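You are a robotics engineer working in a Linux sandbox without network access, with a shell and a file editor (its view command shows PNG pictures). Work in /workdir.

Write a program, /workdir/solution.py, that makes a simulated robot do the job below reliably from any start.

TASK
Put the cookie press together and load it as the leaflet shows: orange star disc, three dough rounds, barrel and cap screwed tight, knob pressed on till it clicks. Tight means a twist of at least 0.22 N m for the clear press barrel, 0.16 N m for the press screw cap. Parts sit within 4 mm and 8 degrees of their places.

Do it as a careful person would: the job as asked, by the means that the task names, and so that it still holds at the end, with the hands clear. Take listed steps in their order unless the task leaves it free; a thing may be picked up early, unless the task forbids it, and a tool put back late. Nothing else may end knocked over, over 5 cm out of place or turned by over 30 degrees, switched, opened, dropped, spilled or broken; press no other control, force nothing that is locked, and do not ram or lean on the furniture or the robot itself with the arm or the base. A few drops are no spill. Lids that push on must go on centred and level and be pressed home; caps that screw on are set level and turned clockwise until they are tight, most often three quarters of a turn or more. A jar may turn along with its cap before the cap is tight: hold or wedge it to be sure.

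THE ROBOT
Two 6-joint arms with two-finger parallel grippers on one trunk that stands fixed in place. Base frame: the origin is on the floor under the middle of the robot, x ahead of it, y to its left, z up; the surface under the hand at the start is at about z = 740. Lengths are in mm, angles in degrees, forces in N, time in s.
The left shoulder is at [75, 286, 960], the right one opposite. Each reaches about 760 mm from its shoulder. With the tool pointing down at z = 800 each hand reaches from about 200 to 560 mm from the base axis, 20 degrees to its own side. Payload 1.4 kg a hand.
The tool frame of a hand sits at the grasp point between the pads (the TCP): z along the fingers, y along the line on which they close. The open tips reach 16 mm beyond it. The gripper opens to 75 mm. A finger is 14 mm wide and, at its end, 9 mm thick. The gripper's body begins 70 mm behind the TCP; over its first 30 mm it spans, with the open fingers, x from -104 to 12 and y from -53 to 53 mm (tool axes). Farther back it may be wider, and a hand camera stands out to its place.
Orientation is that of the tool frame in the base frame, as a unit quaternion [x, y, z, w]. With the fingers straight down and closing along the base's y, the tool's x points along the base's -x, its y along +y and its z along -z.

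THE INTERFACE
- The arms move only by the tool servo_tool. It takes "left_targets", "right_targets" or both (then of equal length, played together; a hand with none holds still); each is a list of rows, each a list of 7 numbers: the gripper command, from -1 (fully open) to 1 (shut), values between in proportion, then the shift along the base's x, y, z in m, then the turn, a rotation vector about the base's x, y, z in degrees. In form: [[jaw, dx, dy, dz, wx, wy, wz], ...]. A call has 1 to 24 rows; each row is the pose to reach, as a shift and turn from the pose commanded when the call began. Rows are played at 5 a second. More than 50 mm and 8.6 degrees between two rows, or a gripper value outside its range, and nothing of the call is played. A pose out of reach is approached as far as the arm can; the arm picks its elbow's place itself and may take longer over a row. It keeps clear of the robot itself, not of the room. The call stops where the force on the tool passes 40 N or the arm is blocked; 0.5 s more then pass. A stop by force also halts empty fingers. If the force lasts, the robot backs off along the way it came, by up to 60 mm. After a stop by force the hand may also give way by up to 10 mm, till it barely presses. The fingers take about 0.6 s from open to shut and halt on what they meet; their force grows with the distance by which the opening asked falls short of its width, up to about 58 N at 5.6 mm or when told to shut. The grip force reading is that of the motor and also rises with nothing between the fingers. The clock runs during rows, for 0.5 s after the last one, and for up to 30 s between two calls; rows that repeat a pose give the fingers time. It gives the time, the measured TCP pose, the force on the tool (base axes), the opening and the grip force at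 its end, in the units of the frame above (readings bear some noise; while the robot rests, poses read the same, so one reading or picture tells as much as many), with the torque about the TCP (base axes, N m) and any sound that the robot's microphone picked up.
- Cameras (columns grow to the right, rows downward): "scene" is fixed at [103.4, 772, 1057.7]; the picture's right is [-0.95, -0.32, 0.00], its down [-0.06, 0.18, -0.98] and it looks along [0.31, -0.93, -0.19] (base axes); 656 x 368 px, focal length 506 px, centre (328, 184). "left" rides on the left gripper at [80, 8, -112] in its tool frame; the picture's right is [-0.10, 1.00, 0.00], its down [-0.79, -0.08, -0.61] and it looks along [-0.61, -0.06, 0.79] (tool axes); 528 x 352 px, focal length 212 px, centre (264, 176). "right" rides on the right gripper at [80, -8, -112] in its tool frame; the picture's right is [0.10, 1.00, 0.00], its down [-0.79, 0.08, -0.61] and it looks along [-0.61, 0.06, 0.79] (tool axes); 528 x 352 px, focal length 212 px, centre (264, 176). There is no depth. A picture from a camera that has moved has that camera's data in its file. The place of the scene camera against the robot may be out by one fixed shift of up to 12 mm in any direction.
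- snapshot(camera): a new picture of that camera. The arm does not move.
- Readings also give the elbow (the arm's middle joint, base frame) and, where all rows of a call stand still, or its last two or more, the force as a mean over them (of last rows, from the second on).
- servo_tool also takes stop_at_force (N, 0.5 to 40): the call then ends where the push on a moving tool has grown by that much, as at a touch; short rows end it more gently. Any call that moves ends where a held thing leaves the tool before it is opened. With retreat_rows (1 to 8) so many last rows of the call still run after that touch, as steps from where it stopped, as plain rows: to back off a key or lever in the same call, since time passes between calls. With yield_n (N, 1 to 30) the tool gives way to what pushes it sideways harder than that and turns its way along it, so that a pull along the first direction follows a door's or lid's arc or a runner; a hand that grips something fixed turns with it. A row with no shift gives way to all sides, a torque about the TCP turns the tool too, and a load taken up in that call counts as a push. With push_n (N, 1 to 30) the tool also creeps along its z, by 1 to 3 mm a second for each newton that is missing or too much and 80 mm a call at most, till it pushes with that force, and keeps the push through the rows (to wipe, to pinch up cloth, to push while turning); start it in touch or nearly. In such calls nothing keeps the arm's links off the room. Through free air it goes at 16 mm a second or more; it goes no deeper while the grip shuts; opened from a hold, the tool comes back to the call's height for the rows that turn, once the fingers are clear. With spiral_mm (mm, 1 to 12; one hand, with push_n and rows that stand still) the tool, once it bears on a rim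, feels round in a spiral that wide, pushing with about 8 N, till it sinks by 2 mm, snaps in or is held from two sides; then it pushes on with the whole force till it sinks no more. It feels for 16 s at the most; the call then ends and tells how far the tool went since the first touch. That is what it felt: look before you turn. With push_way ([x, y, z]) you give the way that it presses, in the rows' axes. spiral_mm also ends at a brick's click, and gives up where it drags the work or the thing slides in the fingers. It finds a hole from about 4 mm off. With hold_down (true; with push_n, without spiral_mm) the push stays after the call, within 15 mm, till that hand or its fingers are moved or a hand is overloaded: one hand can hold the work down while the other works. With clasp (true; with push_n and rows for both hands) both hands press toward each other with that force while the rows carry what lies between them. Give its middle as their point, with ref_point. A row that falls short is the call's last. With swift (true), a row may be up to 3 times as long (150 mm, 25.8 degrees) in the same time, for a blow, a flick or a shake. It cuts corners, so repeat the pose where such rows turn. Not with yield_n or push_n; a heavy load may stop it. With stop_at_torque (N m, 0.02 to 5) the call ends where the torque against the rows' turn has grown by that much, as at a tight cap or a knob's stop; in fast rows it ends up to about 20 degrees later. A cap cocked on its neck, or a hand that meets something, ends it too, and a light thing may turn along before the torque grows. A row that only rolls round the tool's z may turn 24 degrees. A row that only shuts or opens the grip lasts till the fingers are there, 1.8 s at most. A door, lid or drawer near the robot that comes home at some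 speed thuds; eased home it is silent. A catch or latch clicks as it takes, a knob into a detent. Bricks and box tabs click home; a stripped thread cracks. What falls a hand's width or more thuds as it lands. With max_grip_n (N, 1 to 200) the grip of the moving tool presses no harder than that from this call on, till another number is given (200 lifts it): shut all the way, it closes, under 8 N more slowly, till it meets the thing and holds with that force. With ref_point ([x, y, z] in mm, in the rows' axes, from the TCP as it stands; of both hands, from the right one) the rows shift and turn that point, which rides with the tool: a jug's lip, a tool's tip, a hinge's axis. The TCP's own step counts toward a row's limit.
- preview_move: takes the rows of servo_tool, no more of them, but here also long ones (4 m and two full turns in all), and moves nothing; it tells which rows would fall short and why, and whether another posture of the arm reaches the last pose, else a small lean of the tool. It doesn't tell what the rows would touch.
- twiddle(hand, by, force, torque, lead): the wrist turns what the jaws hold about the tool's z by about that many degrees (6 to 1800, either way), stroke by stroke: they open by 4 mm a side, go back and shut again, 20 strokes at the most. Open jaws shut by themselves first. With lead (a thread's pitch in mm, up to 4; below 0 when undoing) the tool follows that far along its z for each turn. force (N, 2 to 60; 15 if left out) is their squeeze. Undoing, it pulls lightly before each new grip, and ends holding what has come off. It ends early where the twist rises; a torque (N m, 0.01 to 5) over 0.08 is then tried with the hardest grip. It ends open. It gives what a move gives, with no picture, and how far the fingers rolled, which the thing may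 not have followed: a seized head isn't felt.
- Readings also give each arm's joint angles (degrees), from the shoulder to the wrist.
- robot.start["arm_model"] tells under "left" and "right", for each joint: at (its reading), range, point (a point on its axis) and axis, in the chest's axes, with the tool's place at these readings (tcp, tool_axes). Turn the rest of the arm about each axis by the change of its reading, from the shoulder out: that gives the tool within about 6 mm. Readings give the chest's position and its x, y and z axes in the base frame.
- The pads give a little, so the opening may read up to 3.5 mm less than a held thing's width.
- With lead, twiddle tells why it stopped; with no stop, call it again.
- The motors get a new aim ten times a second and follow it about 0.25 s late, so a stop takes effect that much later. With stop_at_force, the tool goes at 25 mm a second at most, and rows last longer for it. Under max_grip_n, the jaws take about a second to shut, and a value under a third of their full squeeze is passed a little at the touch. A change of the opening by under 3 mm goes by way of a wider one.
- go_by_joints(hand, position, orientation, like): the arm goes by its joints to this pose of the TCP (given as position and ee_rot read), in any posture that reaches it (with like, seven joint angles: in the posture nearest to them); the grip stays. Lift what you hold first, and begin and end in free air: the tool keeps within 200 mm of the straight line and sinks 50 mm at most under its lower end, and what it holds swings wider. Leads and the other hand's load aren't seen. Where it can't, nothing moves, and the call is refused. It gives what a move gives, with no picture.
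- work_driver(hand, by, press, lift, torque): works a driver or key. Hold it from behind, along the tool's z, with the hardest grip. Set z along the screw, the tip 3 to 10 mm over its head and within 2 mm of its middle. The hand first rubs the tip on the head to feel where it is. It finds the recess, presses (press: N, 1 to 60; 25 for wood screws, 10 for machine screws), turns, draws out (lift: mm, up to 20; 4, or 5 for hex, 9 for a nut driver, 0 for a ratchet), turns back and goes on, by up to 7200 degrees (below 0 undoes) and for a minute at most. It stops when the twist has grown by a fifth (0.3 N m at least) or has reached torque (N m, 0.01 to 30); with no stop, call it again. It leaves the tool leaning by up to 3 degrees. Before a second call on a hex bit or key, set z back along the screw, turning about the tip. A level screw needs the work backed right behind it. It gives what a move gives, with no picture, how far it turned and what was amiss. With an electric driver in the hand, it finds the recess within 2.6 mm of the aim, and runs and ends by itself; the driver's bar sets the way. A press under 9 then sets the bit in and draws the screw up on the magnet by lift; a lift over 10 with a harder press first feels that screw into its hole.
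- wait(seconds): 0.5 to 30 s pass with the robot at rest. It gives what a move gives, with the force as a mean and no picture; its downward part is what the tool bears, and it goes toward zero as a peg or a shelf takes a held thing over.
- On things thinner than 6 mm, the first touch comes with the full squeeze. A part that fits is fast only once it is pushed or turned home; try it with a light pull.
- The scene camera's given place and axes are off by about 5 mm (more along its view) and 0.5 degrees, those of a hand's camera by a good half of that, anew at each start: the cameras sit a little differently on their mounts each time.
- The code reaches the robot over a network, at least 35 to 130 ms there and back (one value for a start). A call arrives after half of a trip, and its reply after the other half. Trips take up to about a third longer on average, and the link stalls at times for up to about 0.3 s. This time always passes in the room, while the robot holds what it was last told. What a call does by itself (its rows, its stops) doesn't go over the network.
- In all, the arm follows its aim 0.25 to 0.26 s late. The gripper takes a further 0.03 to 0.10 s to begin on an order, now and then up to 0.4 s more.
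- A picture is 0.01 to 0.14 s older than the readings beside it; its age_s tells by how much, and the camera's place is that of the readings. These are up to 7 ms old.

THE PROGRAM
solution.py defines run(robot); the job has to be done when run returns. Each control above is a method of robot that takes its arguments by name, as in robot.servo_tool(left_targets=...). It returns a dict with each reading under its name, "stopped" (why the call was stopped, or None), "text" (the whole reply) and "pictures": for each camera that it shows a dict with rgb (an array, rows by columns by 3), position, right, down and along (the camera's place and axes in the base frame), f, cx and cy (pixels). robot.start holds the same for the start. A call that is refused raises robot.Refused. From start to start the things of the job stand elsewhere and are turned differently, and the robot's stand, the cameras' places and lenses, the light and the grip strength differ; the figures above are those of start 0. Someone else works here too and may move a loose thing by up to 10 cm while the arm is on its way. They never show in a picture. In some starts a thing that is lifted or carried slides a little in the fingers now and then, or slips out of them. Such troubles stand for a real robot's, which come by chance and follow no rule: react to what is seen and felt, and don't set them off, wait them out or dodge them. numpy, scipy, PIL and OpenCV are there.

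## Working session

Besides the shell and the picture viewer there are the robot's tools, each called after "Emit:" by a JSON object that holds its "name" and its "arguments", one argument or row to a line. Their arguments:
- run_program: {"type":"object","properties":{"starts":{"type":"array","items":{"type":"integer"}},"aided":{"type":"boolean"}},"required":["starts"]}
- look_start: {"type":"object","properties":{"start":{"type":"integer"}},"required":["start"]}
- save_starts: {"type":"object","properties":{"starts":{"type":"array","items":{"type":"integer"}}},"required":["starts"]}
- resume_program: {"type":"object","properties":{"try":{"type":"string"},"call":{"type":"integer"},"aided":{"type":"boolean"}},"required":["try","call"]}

Start 0 reads:
t: 0.0
left_position: [263.4, 69.4, 989.6]
left_ee_rot: [0.001, 1.0, -0.003, -0.001]
left_wrist_force: [0.0, -0.2, -0.4]
left_torque: [-0.02, -0.02, -0.02]
left_gripper_width: 75.2
left_gripper_force: 0.0
left_joint angles: [42.9, 14.5, 0.0, 86.1, 79.3, 89.7, 42.8]
left_elbow: [122.6, 241.6, 1216.4]
right_position: [338.1, -203.8, 960.6]
right_ee_rot: [0.001, 1.0, 0.001, -0.001]
right_wrist_force: [-0.8, -0.2, -0.6]
right_torque: [-0.01, 0.0, -0.02]
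right_gripper_width: 75.1
right_gripper_force: 0.0
right_joint angles: [16.5, 14.2, 0.0, 93.0, 72.9, 89.9, 16.7]
right_elbow: [141.5, -277.2, 1214.3]
chest position: [-0.1, 0.2, 960.0]
chest axes: [[1.0, -0.0002, 0.0], [0.0002, 1.0, 0.0], [0.0, 0.0, 1.0]]
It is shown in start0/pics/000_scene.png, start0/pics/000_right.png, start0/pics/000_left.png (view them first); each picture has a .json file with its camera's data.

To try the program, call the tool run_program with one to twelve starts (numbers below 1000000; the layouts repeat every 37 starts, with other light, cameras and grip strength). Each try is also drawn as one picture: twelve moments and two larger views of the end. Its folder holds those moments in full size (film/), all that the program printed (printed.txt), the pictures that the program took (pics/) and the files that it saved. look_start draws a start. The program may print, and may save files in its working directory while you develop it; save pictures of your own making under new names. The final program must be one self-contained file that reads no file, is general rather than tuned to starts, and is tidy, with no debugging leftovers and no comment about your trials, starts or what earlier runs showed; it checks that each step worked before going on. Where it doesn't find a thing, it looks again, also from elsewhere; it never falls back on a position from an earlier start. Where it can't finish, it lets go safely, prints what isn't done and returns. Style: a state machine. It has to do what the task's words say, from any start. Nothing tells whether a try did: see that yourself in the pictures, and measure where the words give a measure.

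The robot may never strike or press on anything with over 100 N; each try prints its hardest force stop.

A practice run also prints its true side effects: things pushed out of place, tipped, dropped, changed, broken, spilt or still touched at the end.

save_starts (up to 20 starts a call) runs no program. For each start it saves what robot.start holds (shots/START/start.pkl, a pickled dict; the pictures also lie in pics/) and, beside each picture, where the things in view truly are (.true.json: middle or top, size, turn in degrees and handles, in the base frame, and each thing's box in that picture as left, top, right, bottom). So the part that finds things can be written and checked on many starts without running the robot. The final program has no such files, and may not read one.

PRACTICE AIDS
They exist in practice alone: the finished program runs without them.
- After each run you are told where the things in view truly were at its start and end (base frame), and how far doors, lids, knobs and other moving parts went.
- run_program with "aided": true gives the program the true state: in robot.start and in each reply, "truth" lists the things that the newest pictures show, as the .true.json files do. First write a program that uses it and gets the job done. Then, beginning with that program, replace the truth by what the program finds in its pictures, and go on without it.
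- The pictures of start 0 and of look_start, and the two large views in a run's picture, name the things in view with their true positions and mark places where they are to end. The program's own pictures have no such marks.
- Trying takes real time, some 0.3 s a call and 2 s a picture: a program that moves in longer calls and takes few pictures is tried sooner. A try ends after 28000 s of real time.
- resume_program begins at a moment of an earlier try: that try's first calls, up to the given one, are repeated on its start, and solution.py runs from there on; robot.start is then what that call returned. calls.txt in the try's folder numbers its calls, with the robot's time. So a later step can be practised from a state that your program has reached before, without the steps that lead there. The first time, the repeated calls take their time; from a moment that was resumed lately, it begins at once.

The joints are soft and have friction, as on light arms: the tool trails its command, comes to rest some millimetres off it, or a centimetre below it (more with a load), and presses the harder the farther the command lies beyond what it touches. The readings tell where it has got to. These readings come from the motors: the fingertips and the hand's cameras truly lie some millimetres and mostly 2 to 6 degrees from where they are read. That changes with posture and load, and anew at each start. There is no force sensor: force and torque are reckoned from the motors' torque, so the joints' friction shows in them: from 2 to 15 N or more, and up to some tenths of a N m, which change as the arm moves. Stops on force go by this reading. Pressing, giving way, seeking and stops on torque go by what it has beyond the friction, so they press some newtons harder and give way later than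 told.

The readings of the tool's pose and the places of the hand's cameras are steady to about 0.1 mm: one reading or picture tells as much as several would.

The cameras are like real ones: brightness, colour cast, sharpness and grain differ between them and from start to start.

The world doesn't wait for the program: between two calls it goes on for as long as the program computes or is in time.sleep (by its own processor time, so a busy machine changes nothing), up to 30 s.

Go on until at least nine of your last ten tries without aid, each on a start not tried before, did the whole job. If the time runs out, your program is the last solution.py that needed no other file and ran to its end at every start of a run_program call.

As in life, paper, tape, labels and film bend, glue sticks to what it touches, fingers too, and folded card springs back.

```bash
cd /workdir && ls -laR . | head -50 && cat start0/pics/*.json; nproc; free -g; python3 -V
```

```text
.:
total 16
drwxr-xr-x  4 agent agent 4096 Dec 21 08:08 .
drwxr-xr-x 22 root  root  4096 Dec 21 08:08 ..
drwxr-xr-x  2 agent agent 4096 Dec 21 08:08 pics
drwxr-xr-x  3 agent agent 4096 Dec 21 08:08 start0

./pics:
total 8
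drwxr-xr-x 2 agent agent 4096 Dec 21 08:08 .
drwxr-xr-x 4 agent agent 4096 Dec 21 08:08 ..

./start0:
total 12
drwxr-xr-x 3 agent agent 4096 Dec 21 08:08 .
drwxr-xr-x 4 agent agent 4096 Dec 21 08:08 ..
drwxr-xr-x 2 agent agent 4096 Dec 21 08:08 pics

./start0/pics:
total 876
drwxr-xr-x 2 agent agent   4096 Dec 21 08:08 .
drwxr-xr-x 3 agent agent   4096 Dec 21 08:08 ..
-rw-r--r-- 1 agent agent    196 Jan  1  1970 000_left.json
-rw-r--r-- 1 agent agent 267529 Jan  1  1970 000_left.png
-rw-r--r-- 1 agent agent    195 Jan  1  1970 000_right.json
-rw-r--r-- 1 agent agent 270735 Jan  1  1970 000_right.png
-rw-r--r-- 1 agent agent    197 Jan  1  1970 000_scene.json
-rw-r--r-- 1 agent agent 331539 Jan  1  1970 000_scene.png
{"position": [184.1, 77.9, 1100.9], "right": [0.0975, 0.9953, -0.0053], "down": [0.7886, -0.074, 0.6104], "along": [0.6071, -0.0637, -0.7921], "f": 211.8, "cx": 264.0, "cy": 176.0, "age_s": 0.017}{"position": [258.3, -212.0, 1072.3], "right": [-0.0963, 0.9954, 0.0022], "down": [0.7888, 0.075, 0.6101], "along": [0.6071, 0.0605, -0.7923], "f": 211.8, "cx": 264.0, "cy": 176.0, "age_s": 0.04}{"position": [103.4, 772.0, 1057.7], "right": [-0.9479, -0.3184, 0.0], "down": [-0.0606, 0.1804, -0.9817], "along": [0.3126, -0.9306, -0.1903], "f": 505.5, "cx": 328.0, "cy": 184.0, "age_s": 0.023}2
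               total        used        free      shared  buff/cache   available
Mem:               3           0           3           0           0           3
Swap:              0           0           0
Python 3.13.15
```

View /workdir/start0/pics/000_scene.png

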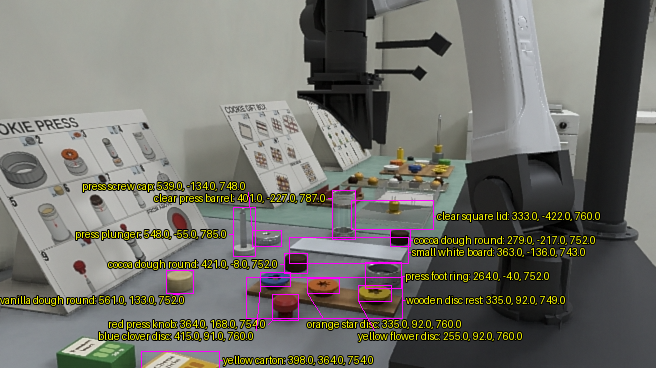

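View /workdir/start0/pics/000_right.png

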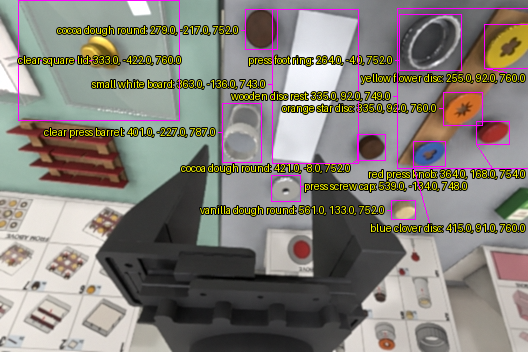

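View /workdir/start0/pics/000_left.png

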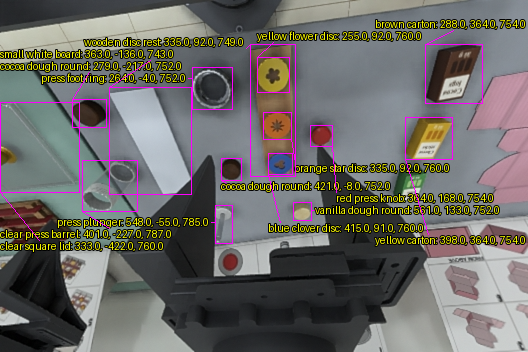

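Emit:
{"name": "save_starts", "arguments": {
  "starts": [0,1,2,3,4,5,6,7,8,9,10,11,12,13,14,15,16,17,18,19]
}}

```text
shots/0: start.pkl, pics/000_scene.true.json, pics/000_right.true.json, pics/000_left.true.json
shots/1: start.pkl, pics/000_scene.true.json, pics/000_right.true.json, pics/000_left.true.json
shots/2: start.pkl, pics/000_scene.true.json, pics/000_right.true.json, pics/000_left.true.json
shots/3: start.pkl, pics/000_scene.true.json, pics/000_right.true.json, pics/000_left.true.json
shots/4: start.pkl, pics/000_scene.true.json, pics/000_right.true.json, pics/000_left.true.json
shots/5: start.pkl, pics/000_scene.true.json, pics/000_right.true.json, pics/000_left.true.json
shots/6: start.pkl, pics/000_scene.true.json, pics/000_right.true.json, pics/000_left.true.json
shots/7: start.pkl, pics/000_scene.true.json, pics/000_right.true.json, pics/000_left.true.json
shots/8: start.pkl, pics/000_scene.true.json, pics/000_right.true.json, pics/000_left.true.json
shots/9: start.pkl, pics/000_scene.true.json, pics/000_right.true.json, pics/000_left.true.json
shots/10: start.pkl, pics/000_scene.true.json, pics/000_right.true.json, pics/000_left.true.json
shots/11: start.pkl, pics/000_scene.true.json, pics/000_right.true.json, pics/000_left.true.json
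shots/12: start.pkl, pics/000_scene.true.json, pics/000_right.true.json, pics/000_left.true.json
shots/13: start.pkl, pics/000_scene.true.json, pics/000_right.true.json, pics/000_left.true.json
shots/14: start.pkl, pics/000_scene.true.json, pics/000_right.true.json, pics/000_left.true.json
shots/15: start.pkl, pics/000_scene.true.json, pics/000_right.true.json, pics/000_left.true.json
shots/16: start.pkl, pics/000_scene.true.json, pics/000_right.true.json, pics/000_left.true.json
shots/17: start.pkl, pics/000_scene.true.json, pics/000_right.true.json, pics/000_left.true.json
shots/18: start.pkl, pics/000_scene.true.json, pics/000_right.true.json, pics/000_left.true.json
shots/19: start.pkl, pics/000_scene.true.json, pics/000_right.true.json, pics/000_left.true.json
```

Emit:
{"name": "look_start", "arguments": {
  "start": 1
}}

```text
t: 0.0
left_position: [319.3, 95.3, 961.1]
left_ee_rot: [0.002, 1.0, -0.002, 0.0]
left_wrist_force: [-0.2, 0.6, -0.9]
left_torque: [-0.01, -0.03, 0.01]
left_gripper_width: 75.0
left_gripper_force: 0.0
left_joint angles: [33.9, 20.7, 0.0, 84.3, 74.9, 89.8, 33.8]
left_elbow: [153.8, 234.0, 1205.3]
right_position: [323.7, -223.9, 960.8]
right_ee_rot: [0.001, 1.0, 0.001, -0.004]
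right_wrist_force: [0.4, -0.9, 0.1]
right_torque: [0.03, 0.05, -0.01]
right_gripper_width: 75.0
right_gripper_force: 0.0
right_joint angles: [13.8, 10.3, 0.0, 97.8, 72.4, 89.8, 13.9]
right_elbow: [126.6, -283.2, 1219.7]
chest position: [0.1, 0.0, 960.1]
chest axes: [[1.0, -0.0002, 0.0], [0.0002, 1.0, 0.0], [0.0, 0.0, 1.0]]
pictures: runs/002_start1/pics/000_scene.png, runs/002_start1/pics/000_right.png, runs/002_start1/pics/000_left.png
```

```bash
cd /workdir && ls shots/0 shots/0/pics runs/002_start1 runs/002_start1/pics; cat shots/0/pics/000_scene.true.json; echo; python3 -c "
import pickle
d=pickle.load(open('shots/0/start.pkl','rb'))
for k,v in d.items():
    if k!='pictures': print(k,':',v)
    else:
        for c,p in v.items(): print(c,{a:(b if a!='rgb' else b.shape) for a,b in p.items()})
"; pip list 2>/dev/null
```

```text
runs/002_start1:
pics

runs/002_start1/pics:
000_left.json
000_left.png
000_right.json
000_right.png
000_scene.json
000_scene.png

shots/0:
pics
start.pkl

shots/0/pics:
000_left.json
000_left.png
000_left.true.json
000_right.json
000_right.png
000_right.true.json
000_scene.json
000_scene.png
000_scene.true.json
{"time_s": 0.0, "things": [{"name": "press foot ring", "centre": [264.0, -4.0, 752.0], "size": [58.0, 58.0, 24.0], "yaw": -59.0, "tilt": 0, "foot_top_z": [740.0, 764.0], "box": [365, 262, 401, 288]}, {"name": "orange star disc", "centre": [335.0, 92.0, 760.0], "size": [48.0, 48.0, 5.0], "yaw": -90.0, "tilt": 0, "foot_top_z": [758.0, 763.0], "box": [307, 278, 339, 293]}, {"name": "cocoa dough round", "centre": [421.0, -8.0, 752.0], "size": [40.0, 40.0, 24.0], "yaw": 149.0, "tilt": 0, "foot_top_z": [740.0, 764.0], "box": [284, 253, 307, 273]}, {"name": "vanilla dough round", "centre": [561.0, 133.0, 752.0], "size": [40.0, 40.0, 24.0],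 "yaw": -63.0, "tilt": 0, "foot_top_z": [740.0, 764.0], "box": [166, 270, 193, 293]}, {"name": "cocoa dough round", "centre": [279.0, -217.0, 752.0], "size": [40.0, 40.0, 24.0], "yaw": 153.0, "tilt": 0, "foot_top_z": [740.0, 764.0], "box": [390, 229, 410, 246]}, {"name": "press plunger", "centre": [548.0, -55.0, 785.0], "size": [41.0, 41.0, 90.0], "yaw": 136.0, "tilt": 0, "foot_top_z": [740.0, 830.0], "box": [233, 207, 255, 256]}, {"name": "clear press barrel", "centre": [401.0, -227.0, 787.0], "size": [48.0, 48.0, 95.0], "yaw": -16.0, "tilt": 0, "foot_top_z": [740.0, 835.0], "box": [332, 190, 355, 239]}, {"name": "press screw cap", "centre": [539.0, -134.0, 748.0], "size": [58.0, 58.0, 17.0], "yaw": -99.0, "tilt": 0, "foot_top_z": [740.0, 757.0], "box": [252, 230, 281, 246]}, {"name": "red press knob", "centre": [364.0, 168.0, 754.0], "size": [36.0, 36.0, 28.0], "yaw": 154.0, "tilt": 0, "foot_top_z": [740.0, 768.0], "box": [272, 294, 298, 320]}, {"name": "yellow flower disc", "centre": [255.0, 92.0, 760.0], "size": [48.0, 48.0, 5.0], "yaw": -90.0, "tilt": 0, "foot_top_z": [758.0, 763.0], "box": [358, 285, 391, 301]}, {"name": "small white board", "centre": [363.0, -136.0, 743.0], "size": [75.0, 220.0, 6.0], "yaw": -90.0, "tilt": 0, "foot_top_z": [740.0, 746.0], "box": [289, 237, 408, 263]}, {"name": "wooden disc rest", "centre": [335.0, 92.0, 749.0], "size": [60.0, 230.0, 18.0], "yaw": -90.0, "tilt": 0, "foot_top_z": [740.0, 758.0], "box": [246, 277, 402, 318]}, {"name": "blue clover disc", "centre": [415.0, 91.0, 760.0], "size": [48.0, 48.0, 5.0], "yaw": -90.0, "tilt": 0, "foot_top_z": [758.0, 763.0], "box": [260, 272, 290, 286]}, {"name": "clear square lid", "centre": [333.0, -422.0, 760.0], "size": [169.0, 169.0, 40.0], "yaw": -90.0, "tilt": 0, "foot_top_z": [740.0,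 780.0], "box": [351, 200, 433, 229]}, {"name": "brown carton", "centre": [288.0, 364.0, 754.0], "size": [40.0, 72.0, 28.0], "yaw": -86.0, "tilt": 0, "foot_top_z": [740.0, 768.0]}, {"name": "yellow carton", "centre": [398.0, 364.0, 754.0], "size": [40.0, 72.0, 28.0], "yaw": -95.0, "tilt": 0, "foot_top_z": [740.0, 768.0], "box": [141, 351, 219, 368]}]}
stopped : None
text : t: 0.0
left_position: [263.4, 69.4, 989.6]
left_ee_rot: [0.001, 1.0, -0.003, -0.001]
left_wrist_force: [0.0, -0.2, -0.4]
left_torque: [-0.02, -0.02, -0.02]
left_gripper_width: 75.2
left_gripper_force: 0.0
left_joint angles: [42.9, 14.5, 0.0, 86.1, 79.3, 89.7, 42.8]
left_elbow: [122.6, 241.6, 1216.4]
right_position: [338.1, -203.8, 960.6]
right_ee_rot: [0.001, 1.0, 0.001, -0.001]
right_wrist_force: [-0.8, -0.2, -0.6]
right_torque: [-0.01, 0.0, -0.02]
right_gripper_width: 75.1
right_gripper_force: 0.0
right_joint angles: [16.5, 14.2, 0.0, 93.0, 72.9, 89.9, 16.7]
right_elbow: [141.5, -277.2, 1214.3]
chest position: [-0.1, 0.2, 960.0]
chest axes: [[1.0, -0.0002, 0.0], [0.0002, 1.0, 0.0], [0.0, 0.0, 1.0]]
t : 0.0
left_position : [263.4, 69.4, 989.6]
left_ee_rot : [0.001, 1.0, -0.003, -0.001]
left_wrist_force : [0.0, -0.2, -0.4]
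left_torque : [-0.02, -0.02, -0.02]
left_gripper_width : 75.2
left_gripper_force : 0.0
left_joint angles : [42.9, 14.5, 0.0, 86.1, 79.3, 89.7, 42.8]
left_elbow : [122.6, 241.6, 1216.4]
right_position : [338.1, -203.8, 960.6]
right_ee_rot : [0.001, 1.0, 0.001, -0.001]
right_wrist_force : [-0.8, -0.2, -0.6]
right_torque : [-0.01, 0.0, -0.02]
right_gripper_width : 75.1
right_gripper_force : 0.0
right_joint angles : [16.5, 14.2, 0.0, 93.0, 72.9, 89.9, 16.7]
right_elbow : [141.5, -277.2, 1214.3]
chest position : [-0.1, 0.2, 960.0]
chest axes : [[1.0, -0.0002, 0.0], [0.0002, 1.0, 0.0], [0.0, 0.0, 1.0]]
scene {'position': array([ 103.4,  772. , 1057.7]), 'right': array([-0.9479, -0.3184,  0.    ]), 'down': array([-0.0606,  0.1804, -0.9817]), 'along': array([ 0.3126, -0.9306, -0.1903]), 'f': 505.5, 'cx': 328.0, 'cy': 184.0, 'age_s': 0.023, 'rgb': (368, 656, 3)}
right {'position': array([ 258.3, -212. , 1072.3]), 'right': array([-0.0963,  0.9954,  0.0022]), 'down': array([0.7888, 0.075 , 0.6101]), 'along': array([ 0.6071,  0.0605, -0.7923]), 'f': 211.8, 'cx': 264.0, 'cy': 176.0, 'age_s': 0.04, 'rgb': (352, 528, 3)}
left {'position': array([ 184.1,   77.9, 1100.9]), 'right': array([ 0.0975,  0.9953, -0.0053]), 'down': array([ 0.7886, -0.074 ,  0.6104]), 'along': array([ 0.6071, -0.0637, -0.7921]), 'f': 211.8, 'cx': 264.0, 'cy': 176.0, 'age_s': 0.017, 'rgb': (352, 528, 3)}
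arm_model : {'left': {'at': [42.86, 14.48, 0.0, 86.08, 79.32, 89.66, 42.77], 'range': [[-148.0, 173.0], [-88.0, 118.0], [0.0, 0.0], [2.0, 175.0], [-88.0, 88.0], [2.0, 178.0], [-118.0, 118.0]], 'point': [[60.0, 300.0, -40.9], [74.6, 286.4, 0.0], [74.6, 286.4, 0.0], [123.0, 241.5, 255.6], [307.7, 70.2, 269.7], [336.7, 43.2, 195.7], [307.7, 69.9, 160.4]], 'axis': [[0.0, 0.0, -1.0], [0.6802, 0.733, 0.0], [0.0, 0.0, 0.0], [0.6802, 0.733, 0.0], [0.6802, 0.733, 0.0], [0.733, -0.6802, 0.0019], [0.0026, 0.0056, 1.0]], 'slides': [False, False, False, False, False, False, False], 'tcp': [263.3, 69.2, 29.5], 'tool_axes': [[-1.0, 0.0015, 0.0026], [0.0015, 1.0, -0.0056], [-0.0026, -0.0056, -1.0]]}, 'right': {'at': [16.54, 14.22, 0.0, 92.97, 72.92, 89.87, 16.67], 'range': [[-148.0, 173.0], [-88.0, 118.0], [0.0, 0.0], [2.0, 175.0], [-88.0, 88.0], [2.0, 178.0], [-118.0, 118.0]], 'point': [[60.0, -300.0, -40.9], [79.2, -294.3, 0.0], [79.2, -294.3, 0.0], [141.3, -275.8, 255.9], [382.7, -204.1, 240.8], [420.4, -192.9, 166.7], [382.5, -204.1, 131.5]], 'axis': [[0.0, 0.0, 1.0], [-0.2847, 0.9586, 0.0], [0.0, 0.0, 0.0], [-0.2847, 0.9586, 0.0], [-0.2847, 0.9586, 0.0], [-0.9586, -0.2847, 0.002], [-0.0026, 0.0016, -1.0]], 'slides': [False, False, False, False, False, False, False], 'tcp': [338.2, -203.8, 0.6], 'tool_axes': [[-1.0, 0.0022, 0.0026], [0.0022, 1.0, 0.0016], [-0.0026, 0.0016, -1.0]]}}
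```

View /workdir/runs/002_start1/pics/000_scene.png

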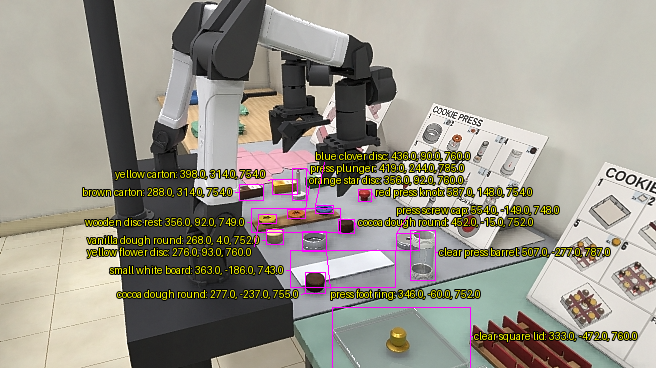

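Emit:
{"name": "save_starts", "arguments": {
  "starts": [20,21,22,23,24,25,26,27,28,29,30,31,32,33,34,35,36,37,38,39]
}}

```text
shots/20: start.pkl, pics/000_scene.true.json, pics/000_right.true.json, pics/000_left.true.json
shots/21: start.pkl, pics/000_scene.true.json, pics/000_right.true.json, pics/000_left.true.json
shots/22: start.pkl, pics/000_scene.true.json, pics/000_right.true.json, pics/000_left.true.json
shots/23: start.pkl, pics/000_scene.true.json, pics/000_right.true.json, pics/000_left.true.json
shots/24: start.pkl, pics/000_scene.true.json, pics/000_right.true.json, pics/000_left.true.json
shots/25: start.pkl, pics/000_scene.true.json, pics/000_right.true.json, pics/000_left.true.json
shots/26: start.pkl, pics/000_scene.true.json, pics/000_right.true.json, pics/000_left.true.json
shots/27: start.pkl, pics/000_scene.true.json, pics/000_right.true.json, pics/000_left.true.json
shots/28: start.pkl, pics/000_scene.true.json, pics/000_right.true.json, pics/000_left.true.json
shots/29: start.pkl, pics/000_scene.true.json, pics/000_right.true.json, pics/000_left.true.json
shots/30: start.pkl, pics/000_scene.true.json, pics/000_right.true.json, pics/000_left.true.json
shots/31: start.pkl, pics/000_scene.true.json, pics/000_right.true.json, pics/000_left.true.json
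shots/32: start.pkl, pics/000_scene.true.json, pics/000_right.true.json, pics/000_left.true.json
shots/33: start.pkl, pics/000_scene.true.json, pics/000_right.true.json, pics/000_left.true.json
shots/34: start.pkl, pics/000_scene.true.json, pics/000_right.true.json, pics/000_left.true.json
shots/35: start.pkl, pics/000_scene.true.json, pics/000_right.true.json, pics/000_left.true.json
shots/36: start.pkl, pics/000_scene.true.json, pics/000_right.true.json, pics/000_left.true.json
shots/37: start.pkl, pics/000_scene.true.json, pics/000_right.true.json, pics/000_left.true.json
shots/38: start.pkl, pics/000_scene.true.json, pics/000_right.true.json, pics/000_left.true.json
shots/39: start.pkl, pics/000_scene.true.json, pics/000_right.true.json, pics/000_left.true.json
```

```bash
cd /workdir && mkdir -p dev tmp && cat > dev/mont.py <<'E'
import sys
from PIL import Image, ImageDraw
def mont(files,out,cols=3,scale=1.0,labels=None):
    ims=[Image.open(f).convert('RGB') if isinstance(f,str) else f for f in files]
    w=max(i.width for i in ims);h=max(i.height for i in ims)
    w=int(w*scale);h=int(h*scale)
    rows=(len(ims)+cols-1)//cols
    M=Image.new('RGB',(w*cols,h*rows))
    for k,i in enumerate(ims):
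        i=i.resize((int(i.width*scale),int(i.height*scale)),Image.LANCZOS)
        d=ImageDraw.Draw(i); d.text((3,3),labels[k] if labels else (files[k][-32:] if isinstance(files[k],str) else str(k)),fill=(255,0,0))
        M.paste(i,((k%cols)*w,(k//cols)*h))
    M.save(out)
if __name__=='__main__':
    mont(sys.argv[4:],sys.argv[1],int(sys.argv[2]),float(sys.argv[3]))
E
python3 dev/mont.py tmp/m.png 3 1 shots/{0,1,2,3,4,5,6,7,8,9,10,11}/pics/000_scene.png; python3 -c "
import cv2,scipy,numpy,PIL;print(cv2.__version__,scipy.__version__,numpy.__version__,PIL.__version__)"; python3 -c "import torch" ; python3 -c "import sklearn"; python3 -c "import matplotlib"; which gcc g++ cc; lscpu | head -30
```

```text
4.12.0 1.16.1 2.3.5 12.3.0Traceback (most recent call last):
  File "<string>", line 1, in <module>
    import torch
ModuleNotFoundError: No module named 'torch'
Traceback (most recent call last):
  File "<string>", line 1, in <module>
    import sklearn
ModuleNotFoundError: No module named 'sklearn'
Traceback (most recent call last):
  File "<string>", line 1, in <module>
    import matplotlib
ModuleNotFoundError: No module named 'matplotlib'
which: no gcc in (/usr/local/sbin:/usr/local/bin:/usr/sbin:/usr/bin:/sbin:/bin)
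which: no g++ in (/usr/local/sbin:/usr/local/bin:/usr/sbin:/usr/bin:/sbin:/bin)
which: no cc in (/usr/local/sbin:/usr/local/bin:/usr/sbin:/usr/bin:/sbin:/bin)
bash: lscpu: command not found
```

View /workdir/tmp/m.png

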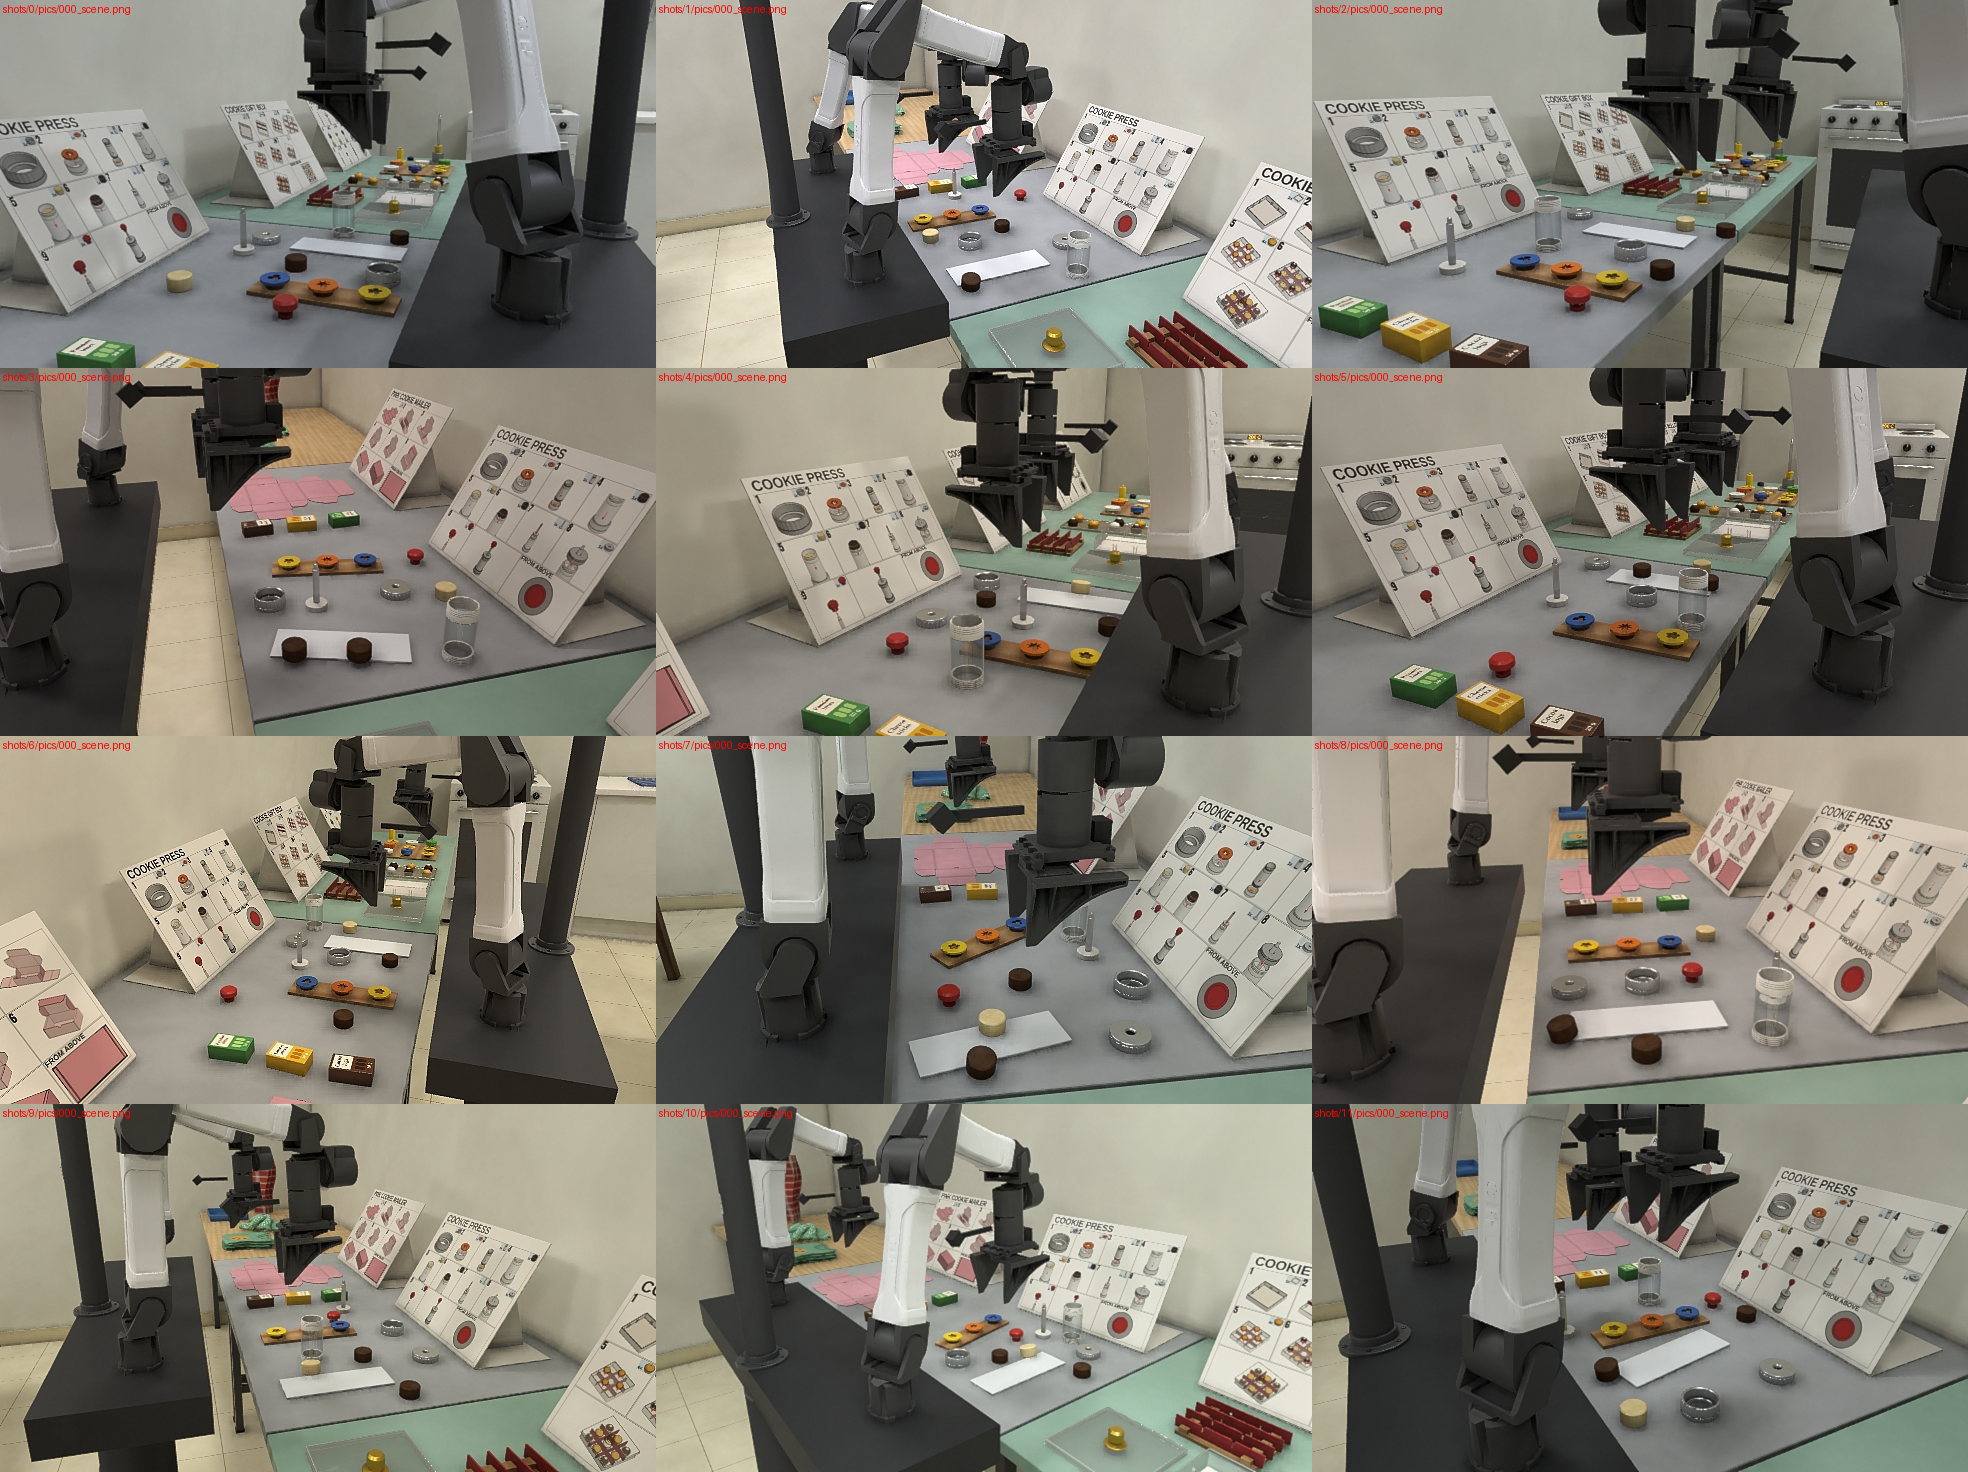

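```bash
cd /workdir && python3 -c "
from PIL import Image
a=Image.open('shots/7/pics/000_scene.png').crop((450,50,656,330)).resize((206*4,280*4),Image.LANCZOS)
b=Image.open('shots/3/pics/000_scene.png').crop((430,50,656,290)).resize((226*4,240*4),Image.LANCZOS)
M=Image.new('RGB',(206*4+226*4,280*4));M.paste(a,(0,0));M.paste(b,(824,0));M.save('tmp/m.png')"
cat > dev/truths.py <<'E'
import json,glob,pickle
import numpy as np
def truth(s):
    T={}
    for c in ('scene','left','right'):
        for t in json.load(open(f'/workdir/shots/{s}/pics/000_{c}.true.json'))['things']:
            T[(t['name'],tuple(t['centre']))]=t
    return list(T.values())
if __name__=='__main__':
  short={'press foot ring':'ring','orange star disc':'disc','cocoa dough round':'co','vanilla dough round':'va','press plunger':'pl','clear press barrel':'bar','press screw cap':'cap','red press knob':'knob','small white board':'board','wooden disc rest':'rest'}
  for s in range(40):
    T=truth(s)
    o=[]
    for n,k in short.items():
        for t in T:
            if t['name']==n: o.append(f"{k}({t['centre'][0]:.0f},{t['centre'][1]:.0f},{t['foot_top_z'][0]:.0f}"+(f",y{t['yaw']:.0f}" if k in('board','rest') else '')+(f" T{t['tilt']}" if t['tilt'] else '')+")")
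    print(s,' '.join(o))
  print({t['name'] for s in range(40) for t in truth(s)})
E
python3 dev/truths.py
```

```text
0 ring(264,-4,740) disc(335,92,758) co(421,-8,740) co(279,-217,740) va(561,133,740) pl(548,-55,740) bar(401,-227,740) cap(539,-134,740) knob(364,168,740) board(363,-136,740,y-90) rest(335,92,740,y-90)
1 ring(346,-60,740) disc(356,92,758) co(277,-237,739 T12) co(452,-15,740) va(268,4,740) pl(419,244,740) bar(507,-277,740) cap(554,-149,740) knob(587,148,740) board(363,-186,740,y-90) rest(356,92,740,y-91)
2 ring(522,28,740) disc(558,171,758) co(410,-169,740) co(435,88,740) va(499,-175,740) pl(744,221,740) bar(676,58,740) cap(745,-153,740) knob(490,244,740) board(563,-86,740,y-90) rest(558,171,740,y-90)
3 ring(365,-30,740) disc(504,82,758) co(377,-202,746) co(473,-230,746) va(690,-89,740) pl(446,-62,740) bar(624,-262,740) cap(603,-53,740) knob(693,60,740) board(456,-191,740,y-109) rest(504,82,740,y-101)
4 ring(505,-165,740) disc(299,96,758) co(461,-71,740) co(214,-50,740) va(309,-210,738 T11) pl(361,-13,740) bar(363,198,740) cap(515,47,740) knob(505,168,740) board(306,-158,740,y-86) rest(299,96,740,y-86)
5 ring(434,-35,740) disc(393,116,758) co(337,-139,746) co(487,-149,746) va(385,-240,740) pl(572,40,740) bar(314,22,740) cap(611,-176,740) knob(499,281,740) board(437,-139,740,y-87) rest(393,116,740,y-87)
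6 ring(416,-41,740) disc(368,114,758) co(293,-53,740) co(339,219,740) va(432,-221,740) pl(499,13,740) bar(534,-218,740) cap(548,-107,740) knob(594,198,740) rest(368,114,740,y-90)
7 ring(542,-117,740) disc(328,76,758) co(272,-275,739 T13) co(363,-78,740) va(298,-196,746) pl(508,5,740) bar(503,82,740) cap(488,-241,740) knob(241,-114,740) board(292,-220,740,y-78)
8 ring(373,22,740) disc(368,164,758) co(348,-170,740) co(241,-112,738 T13) va(532,210,740) pl(562,-65,740) bar(523,-151,740) cap(253,22,740) knob(459,32,740) board(363,-86,740,y-90)
9 ring(624,-19,740) disc(418,14,758) co(500,-147,740) co(532,-320,740) va(373,-182,739 T11) pl(553,160,740) bar(394,-112,740) cap(635,-178,740) knob(503,85,740) board(413,-236,740,y-90)
10 ring(358,-42,740) disc(486,68,758) co(537,-259,740) co(441,-95,740) va(507,-119,738 T15) pl(618,-54,740) bar(657,-117,740) cap(624,-201,740) knob(547,-30,740) board(437,-167,740,y-89)
11 ring(357,-200,740) disc(415,55,758) co(271,-58,738 T11) co(607,10,740) va(260,-175,740) pl(257,109,740) bar(470,169,740) cap(523,-177,740) knob(580,89,740) board(398,-51,740,y-78) rest(415,55,740,y-90)
12 ring(264,87,740) disc(384,217,758) co(304,-41,739 T11) co(529,50,740) va(606,32,740) pl(531,330,740) bar(552,186,740) cap(434,80,740) knob(409,336,740) rest(384,217,740,y-93)
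13 ring(509,322,740) disc(467,201,758) co(476,-114,740) co(626,171,740) va(431,-7,746) pl(515,114,740) bar(426,94,740) cap(686,-106,740) knob(689,344,740) board(504,-15,740,y-100) rest(467,201,740,y-84)
14 ring(548,-141,740) disc(476,-50,758) co(572,-323,740) co(559,-261,739 T18) va(369,-128,740) pl(441,-316,740) bar(653,31,740) cap(673,-245,740) knob(548,81,740) board(445,-234,740,y-91) rest(476,-50,740,y-92)
15 ring(510,-19,740) disc(294,49,758) co(530,-269,740) co(239,-277,740) va(203,-80,740) pl(280,-104,740) bar(410,146,740) cap(539,-147,740) knob(383,-88,740) board(313,-186,740,y-90) rest(294,49,740,y-84)
16 ring(540,170,740) disc(355,202,758) co(423,-21,746) co(265,75,740) va(332,64,740) pl(403,297,740) bar(562,65,740) cap(362,-119,740) knob(429,93,740) board(363,-36,740,y-90) rest(355,202,740,y-99)
17 ring(269,-75,740) disc(393,61,758) co(235,-244,739 T12) co(383,-87,740) va(350,-271,740) pl(526,-221,740) bar(564,188,740) cap(558,-50,740) knob(455,161,740) board(334,-193,740,y-90) rest(393,61,740,y-84)
18 ring(458,268,740) disc(474,115,758) co(377,-138,739 T12) co(369,15,740) va(636,51,740) pl(631,-124,740) bar(608,317,740) cap(548,-181,740) knob(497,43,740) rest(474,115,740,y-91)
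19 ring(487,123,740) disc(433,204,758) co(478,28,746) co(383,-36,739 T13) va(307,14,739 T12) pl(542,-123,740) bar(485,307,740) cap(625,11,740) knob(609,181,740) rest(433,204,740,y-88)
20 ring(463,9,740) disc(418,105,758) co(441,-204,740) co(362,237,740) va(464,-86,738 T13) pl(647,41,740) bar(352,-28,740) cap(657,-155,740) knob(433,176,740) rest(418,105,740,y-91)
21 ring(275,280,740) disc(367,180,758) co(532,-94,740) co(340,41,740) va(251,-82,736 T21) pl(551,182,740) bar(210,84,740) cap(451,54,740) knob(530,80,740) rest(367,180,740,y-85)
22 ring(406,-183,740) disc(537,179,758) co(643,-79,740) co(408,-89,746) va(325,-85,738 T11) pl(401,71,740) bar(507,58,740) cap(609,60,740) knob(675,-146,740) board(451,-84,740,y-93)
23 ring(285,-76,740) disc(344,69,758) co(243,-272,740) co(508,117,740) va(455,-104,740) pl(582,-72,740) bar(362,242,740) cap(528,-254,740) knob(355,0,740) board(363,-186,740,y-90) rest(344,69,740,y-89)
24 ring(336,-45,740) disc(485,126,758) co(528,-218,740) co(299,-214,740) va(645,88,740) pl(413,-215,740) bar(507,-22,740) cap(623,-187,740) knob(629,-77,740) board(413,-136,740,y-90) rest(485,126,740,y-104)
25 ring(376,-89,740) disc(422,44,758) co(492,-56,740) co(500,-212,746) va(597,-249,740) pl(605,-73,740) bar(481,160,740) cap(620,-151,740) knob(630,139,740) rest(422,44,740,y-81)
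26 ring(376,24,740) disc(383,138,758) co(235,39,740) co(279,-127,738 T12) va(539,66,740) pl(564,155,740) bar(378,314,740) cap(573,-56,740) knob(456,218,740) board(349,-79,740,y-92) rest(383,138,740,y-86)
27 ring(596,-136,740) disc(494,77,758) co(291,-104,738 T12) co(354,-225,740) va(384,-32,740) pl(580,-51,740) bar(468,178,740) cap(503,-265,740) knob(320,-3,740) board(415,-127,740,y-86) rest(494,77,740,y-88)
28 ring(541,-35,740) disc(369,182,758) co(415,-133,740) co(361,-4,746) va(284,57,740) pl(509,-118,740) bar(339,-133,740) cap(573,143,740) knob(557,328,740) board(352,-37,740,y-85)
29 ring(318,-229,740) disc(337,121,758) co(339,-79,746) co(240,205,740) va(540,-177,740) pl(546,-26,740) bar(283,21,740) cap(444,8,740) knob(419,262,740) board(382,-112,740,y-101) rest(337,121,740,y-86)
30 ring(295,42,740) disc(350,138,758) co(495,39,740) co(281,-49,746) va(397,10,740) pl(353,-175,740) bar(462,219,740) cap(560,-140,740) knob(562,60,740) board(363,-86,740,y-90) rest(350,138,740,y-88)
31 ring(230,14,740) disc(366,166,758) co(354,90,740) co(560,-163,740) va(523,39,740) pl(336,20,740) bar(427,71,740) cap(415,-184,740) knob(496,272,740) board(363,-86,740,y-90) rest(366,166,740,y-90)
32 ring(330,-63,740) disc(361,92,758) co(257,-27,740) co(516,-68,740) va(322,-149,746) pl(517,-226,740) bar(348,-272,740) cap(421,-44,740) knob(586,23,740) board(363,-186,740,y-90) rest(361,92,740,y-88)
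33 ring(401,-58,740) disc(421,99,758) co(312,-28,740) co(391,-154,746) va(621,-43,740) pl(569,-232,740) bar(581,-119,740) cap(647,-219,740) knob(485,-64,740) board(411,-188,740,y-103) rest(421,99,740,y-78)
34 ring(334,-105,740) disc(406,57,758) co(373,-329,740) co(542,-318,740) va(482,-143,740) pl(583,97,740) bar(567,-71,740) cap(585,-213,740) knob(385,-35,740) board(413,-236,740,y-90) rest(406,57,740,y-98)
35 ring(350,100,740) disc(338,216,758) co(452,-167,740) co(422,-90,746) va(216,-125,740) pl(402,-4,740) bar(492,114,740) cap(582,-44,740) knob(522,275,740) board(363,-86,740,y-90) rest(338,216,740,y-81)
36 ring(349,122,740) disc(368,214,758) co(244,131,740) co(243,-46,740) va(378,-2,746) pl(576,-75,740) bar(363,371,740) cap(477,-144,740) knob(555,265,740) board(415,-2,740,y-74) rest(368,214,740,y-90)
37 ring(264,-4,740) disc(335,92,758) co(421,-8,740) co(279,-217,740) va(561,133,740) pl(548,-55,740) bar(401,-227,740) cap(539,-134,740) knob(364,168,740) board(363,-136,740,y-90) rest(335,92,740,y-90)
38 ring(346,-60,740) disc(356,92,758) co(277,-237,739 T12) co(452,-15,740) va(268,4,740) pl(419,244,740) bar(507,-277,740) cap(554,-149,740) knob(587,148,740) board(363,-186,740,y-90) rest(356,92,740,y-91)
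39 ring(522,28,740) disc(558,171,758) co(410,-169,740) co(435,88,740) va(499,-175,740) pl(744,221,740) bar(676,58,740) cap(745,-153,740) knob(490,244,740) rest(558,171,740,y-90)
{'green carton', 'clear gift box', 'vanilla dough round', 'press foot ring', 'yellow carton', 'wooden disc rest', 'cocoa dough round', 'red divider strip', 'press plunger', 'pink cookie mailer front wall', 'pink cookie mailer right inner wall', 'brown carton', 'pink cookie mailer right outer wall', 'clear square lid', 'pink cookie mailer right wall top', 'red press knob', 'orange star disc', 'blue clover disc', 'press screw cap', 'pink cookie mailer right front ear', 'small white board', 'yellow flower disc', 'clear press barrel'}
```

View /workdir/tmp/m.png

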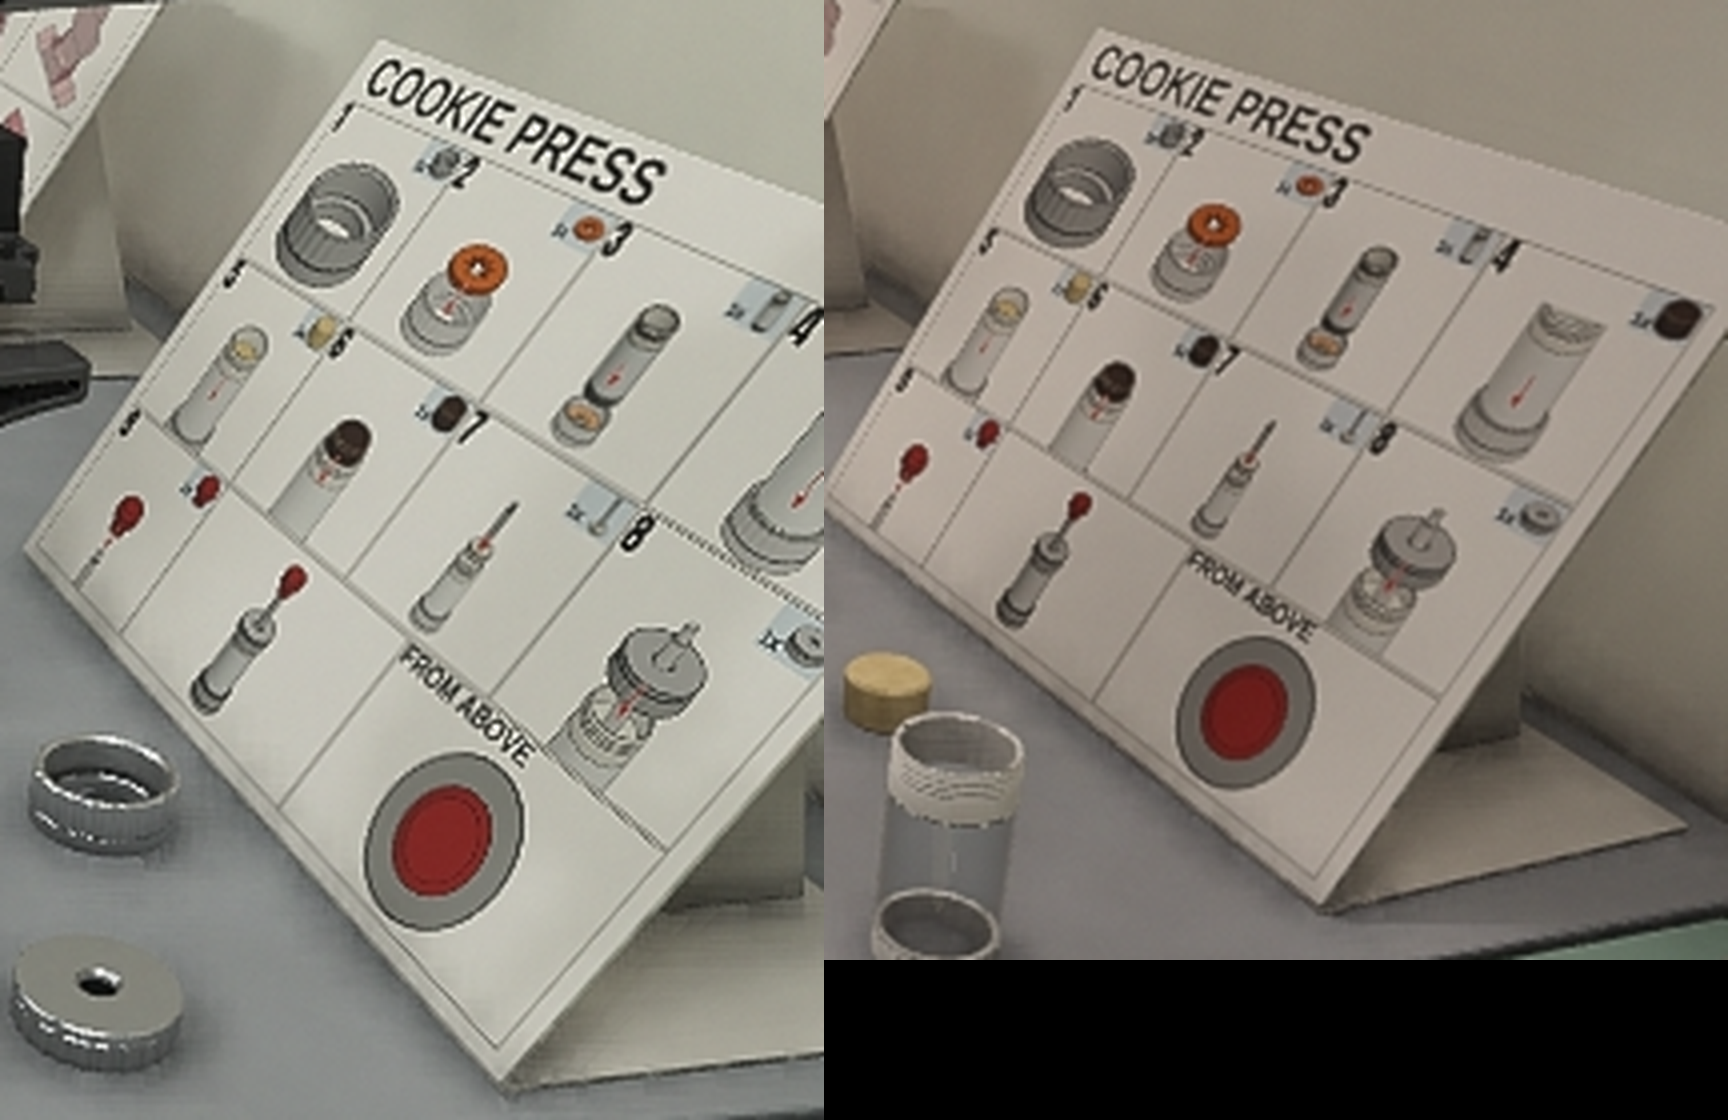

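```bash
cd /workdir && python3 dev/mont.py tmp/m.png 4 1 shots/{0,1,2,3,4,5,6,7}/pics/000_{left,right}.png;  python3 dev/mont.py tmp/m2.png 3 1 shots/{12,13,14,15,16,17,18,19,20,21,22,23}/pics/000_scene.png
```

```text
(no output)
```

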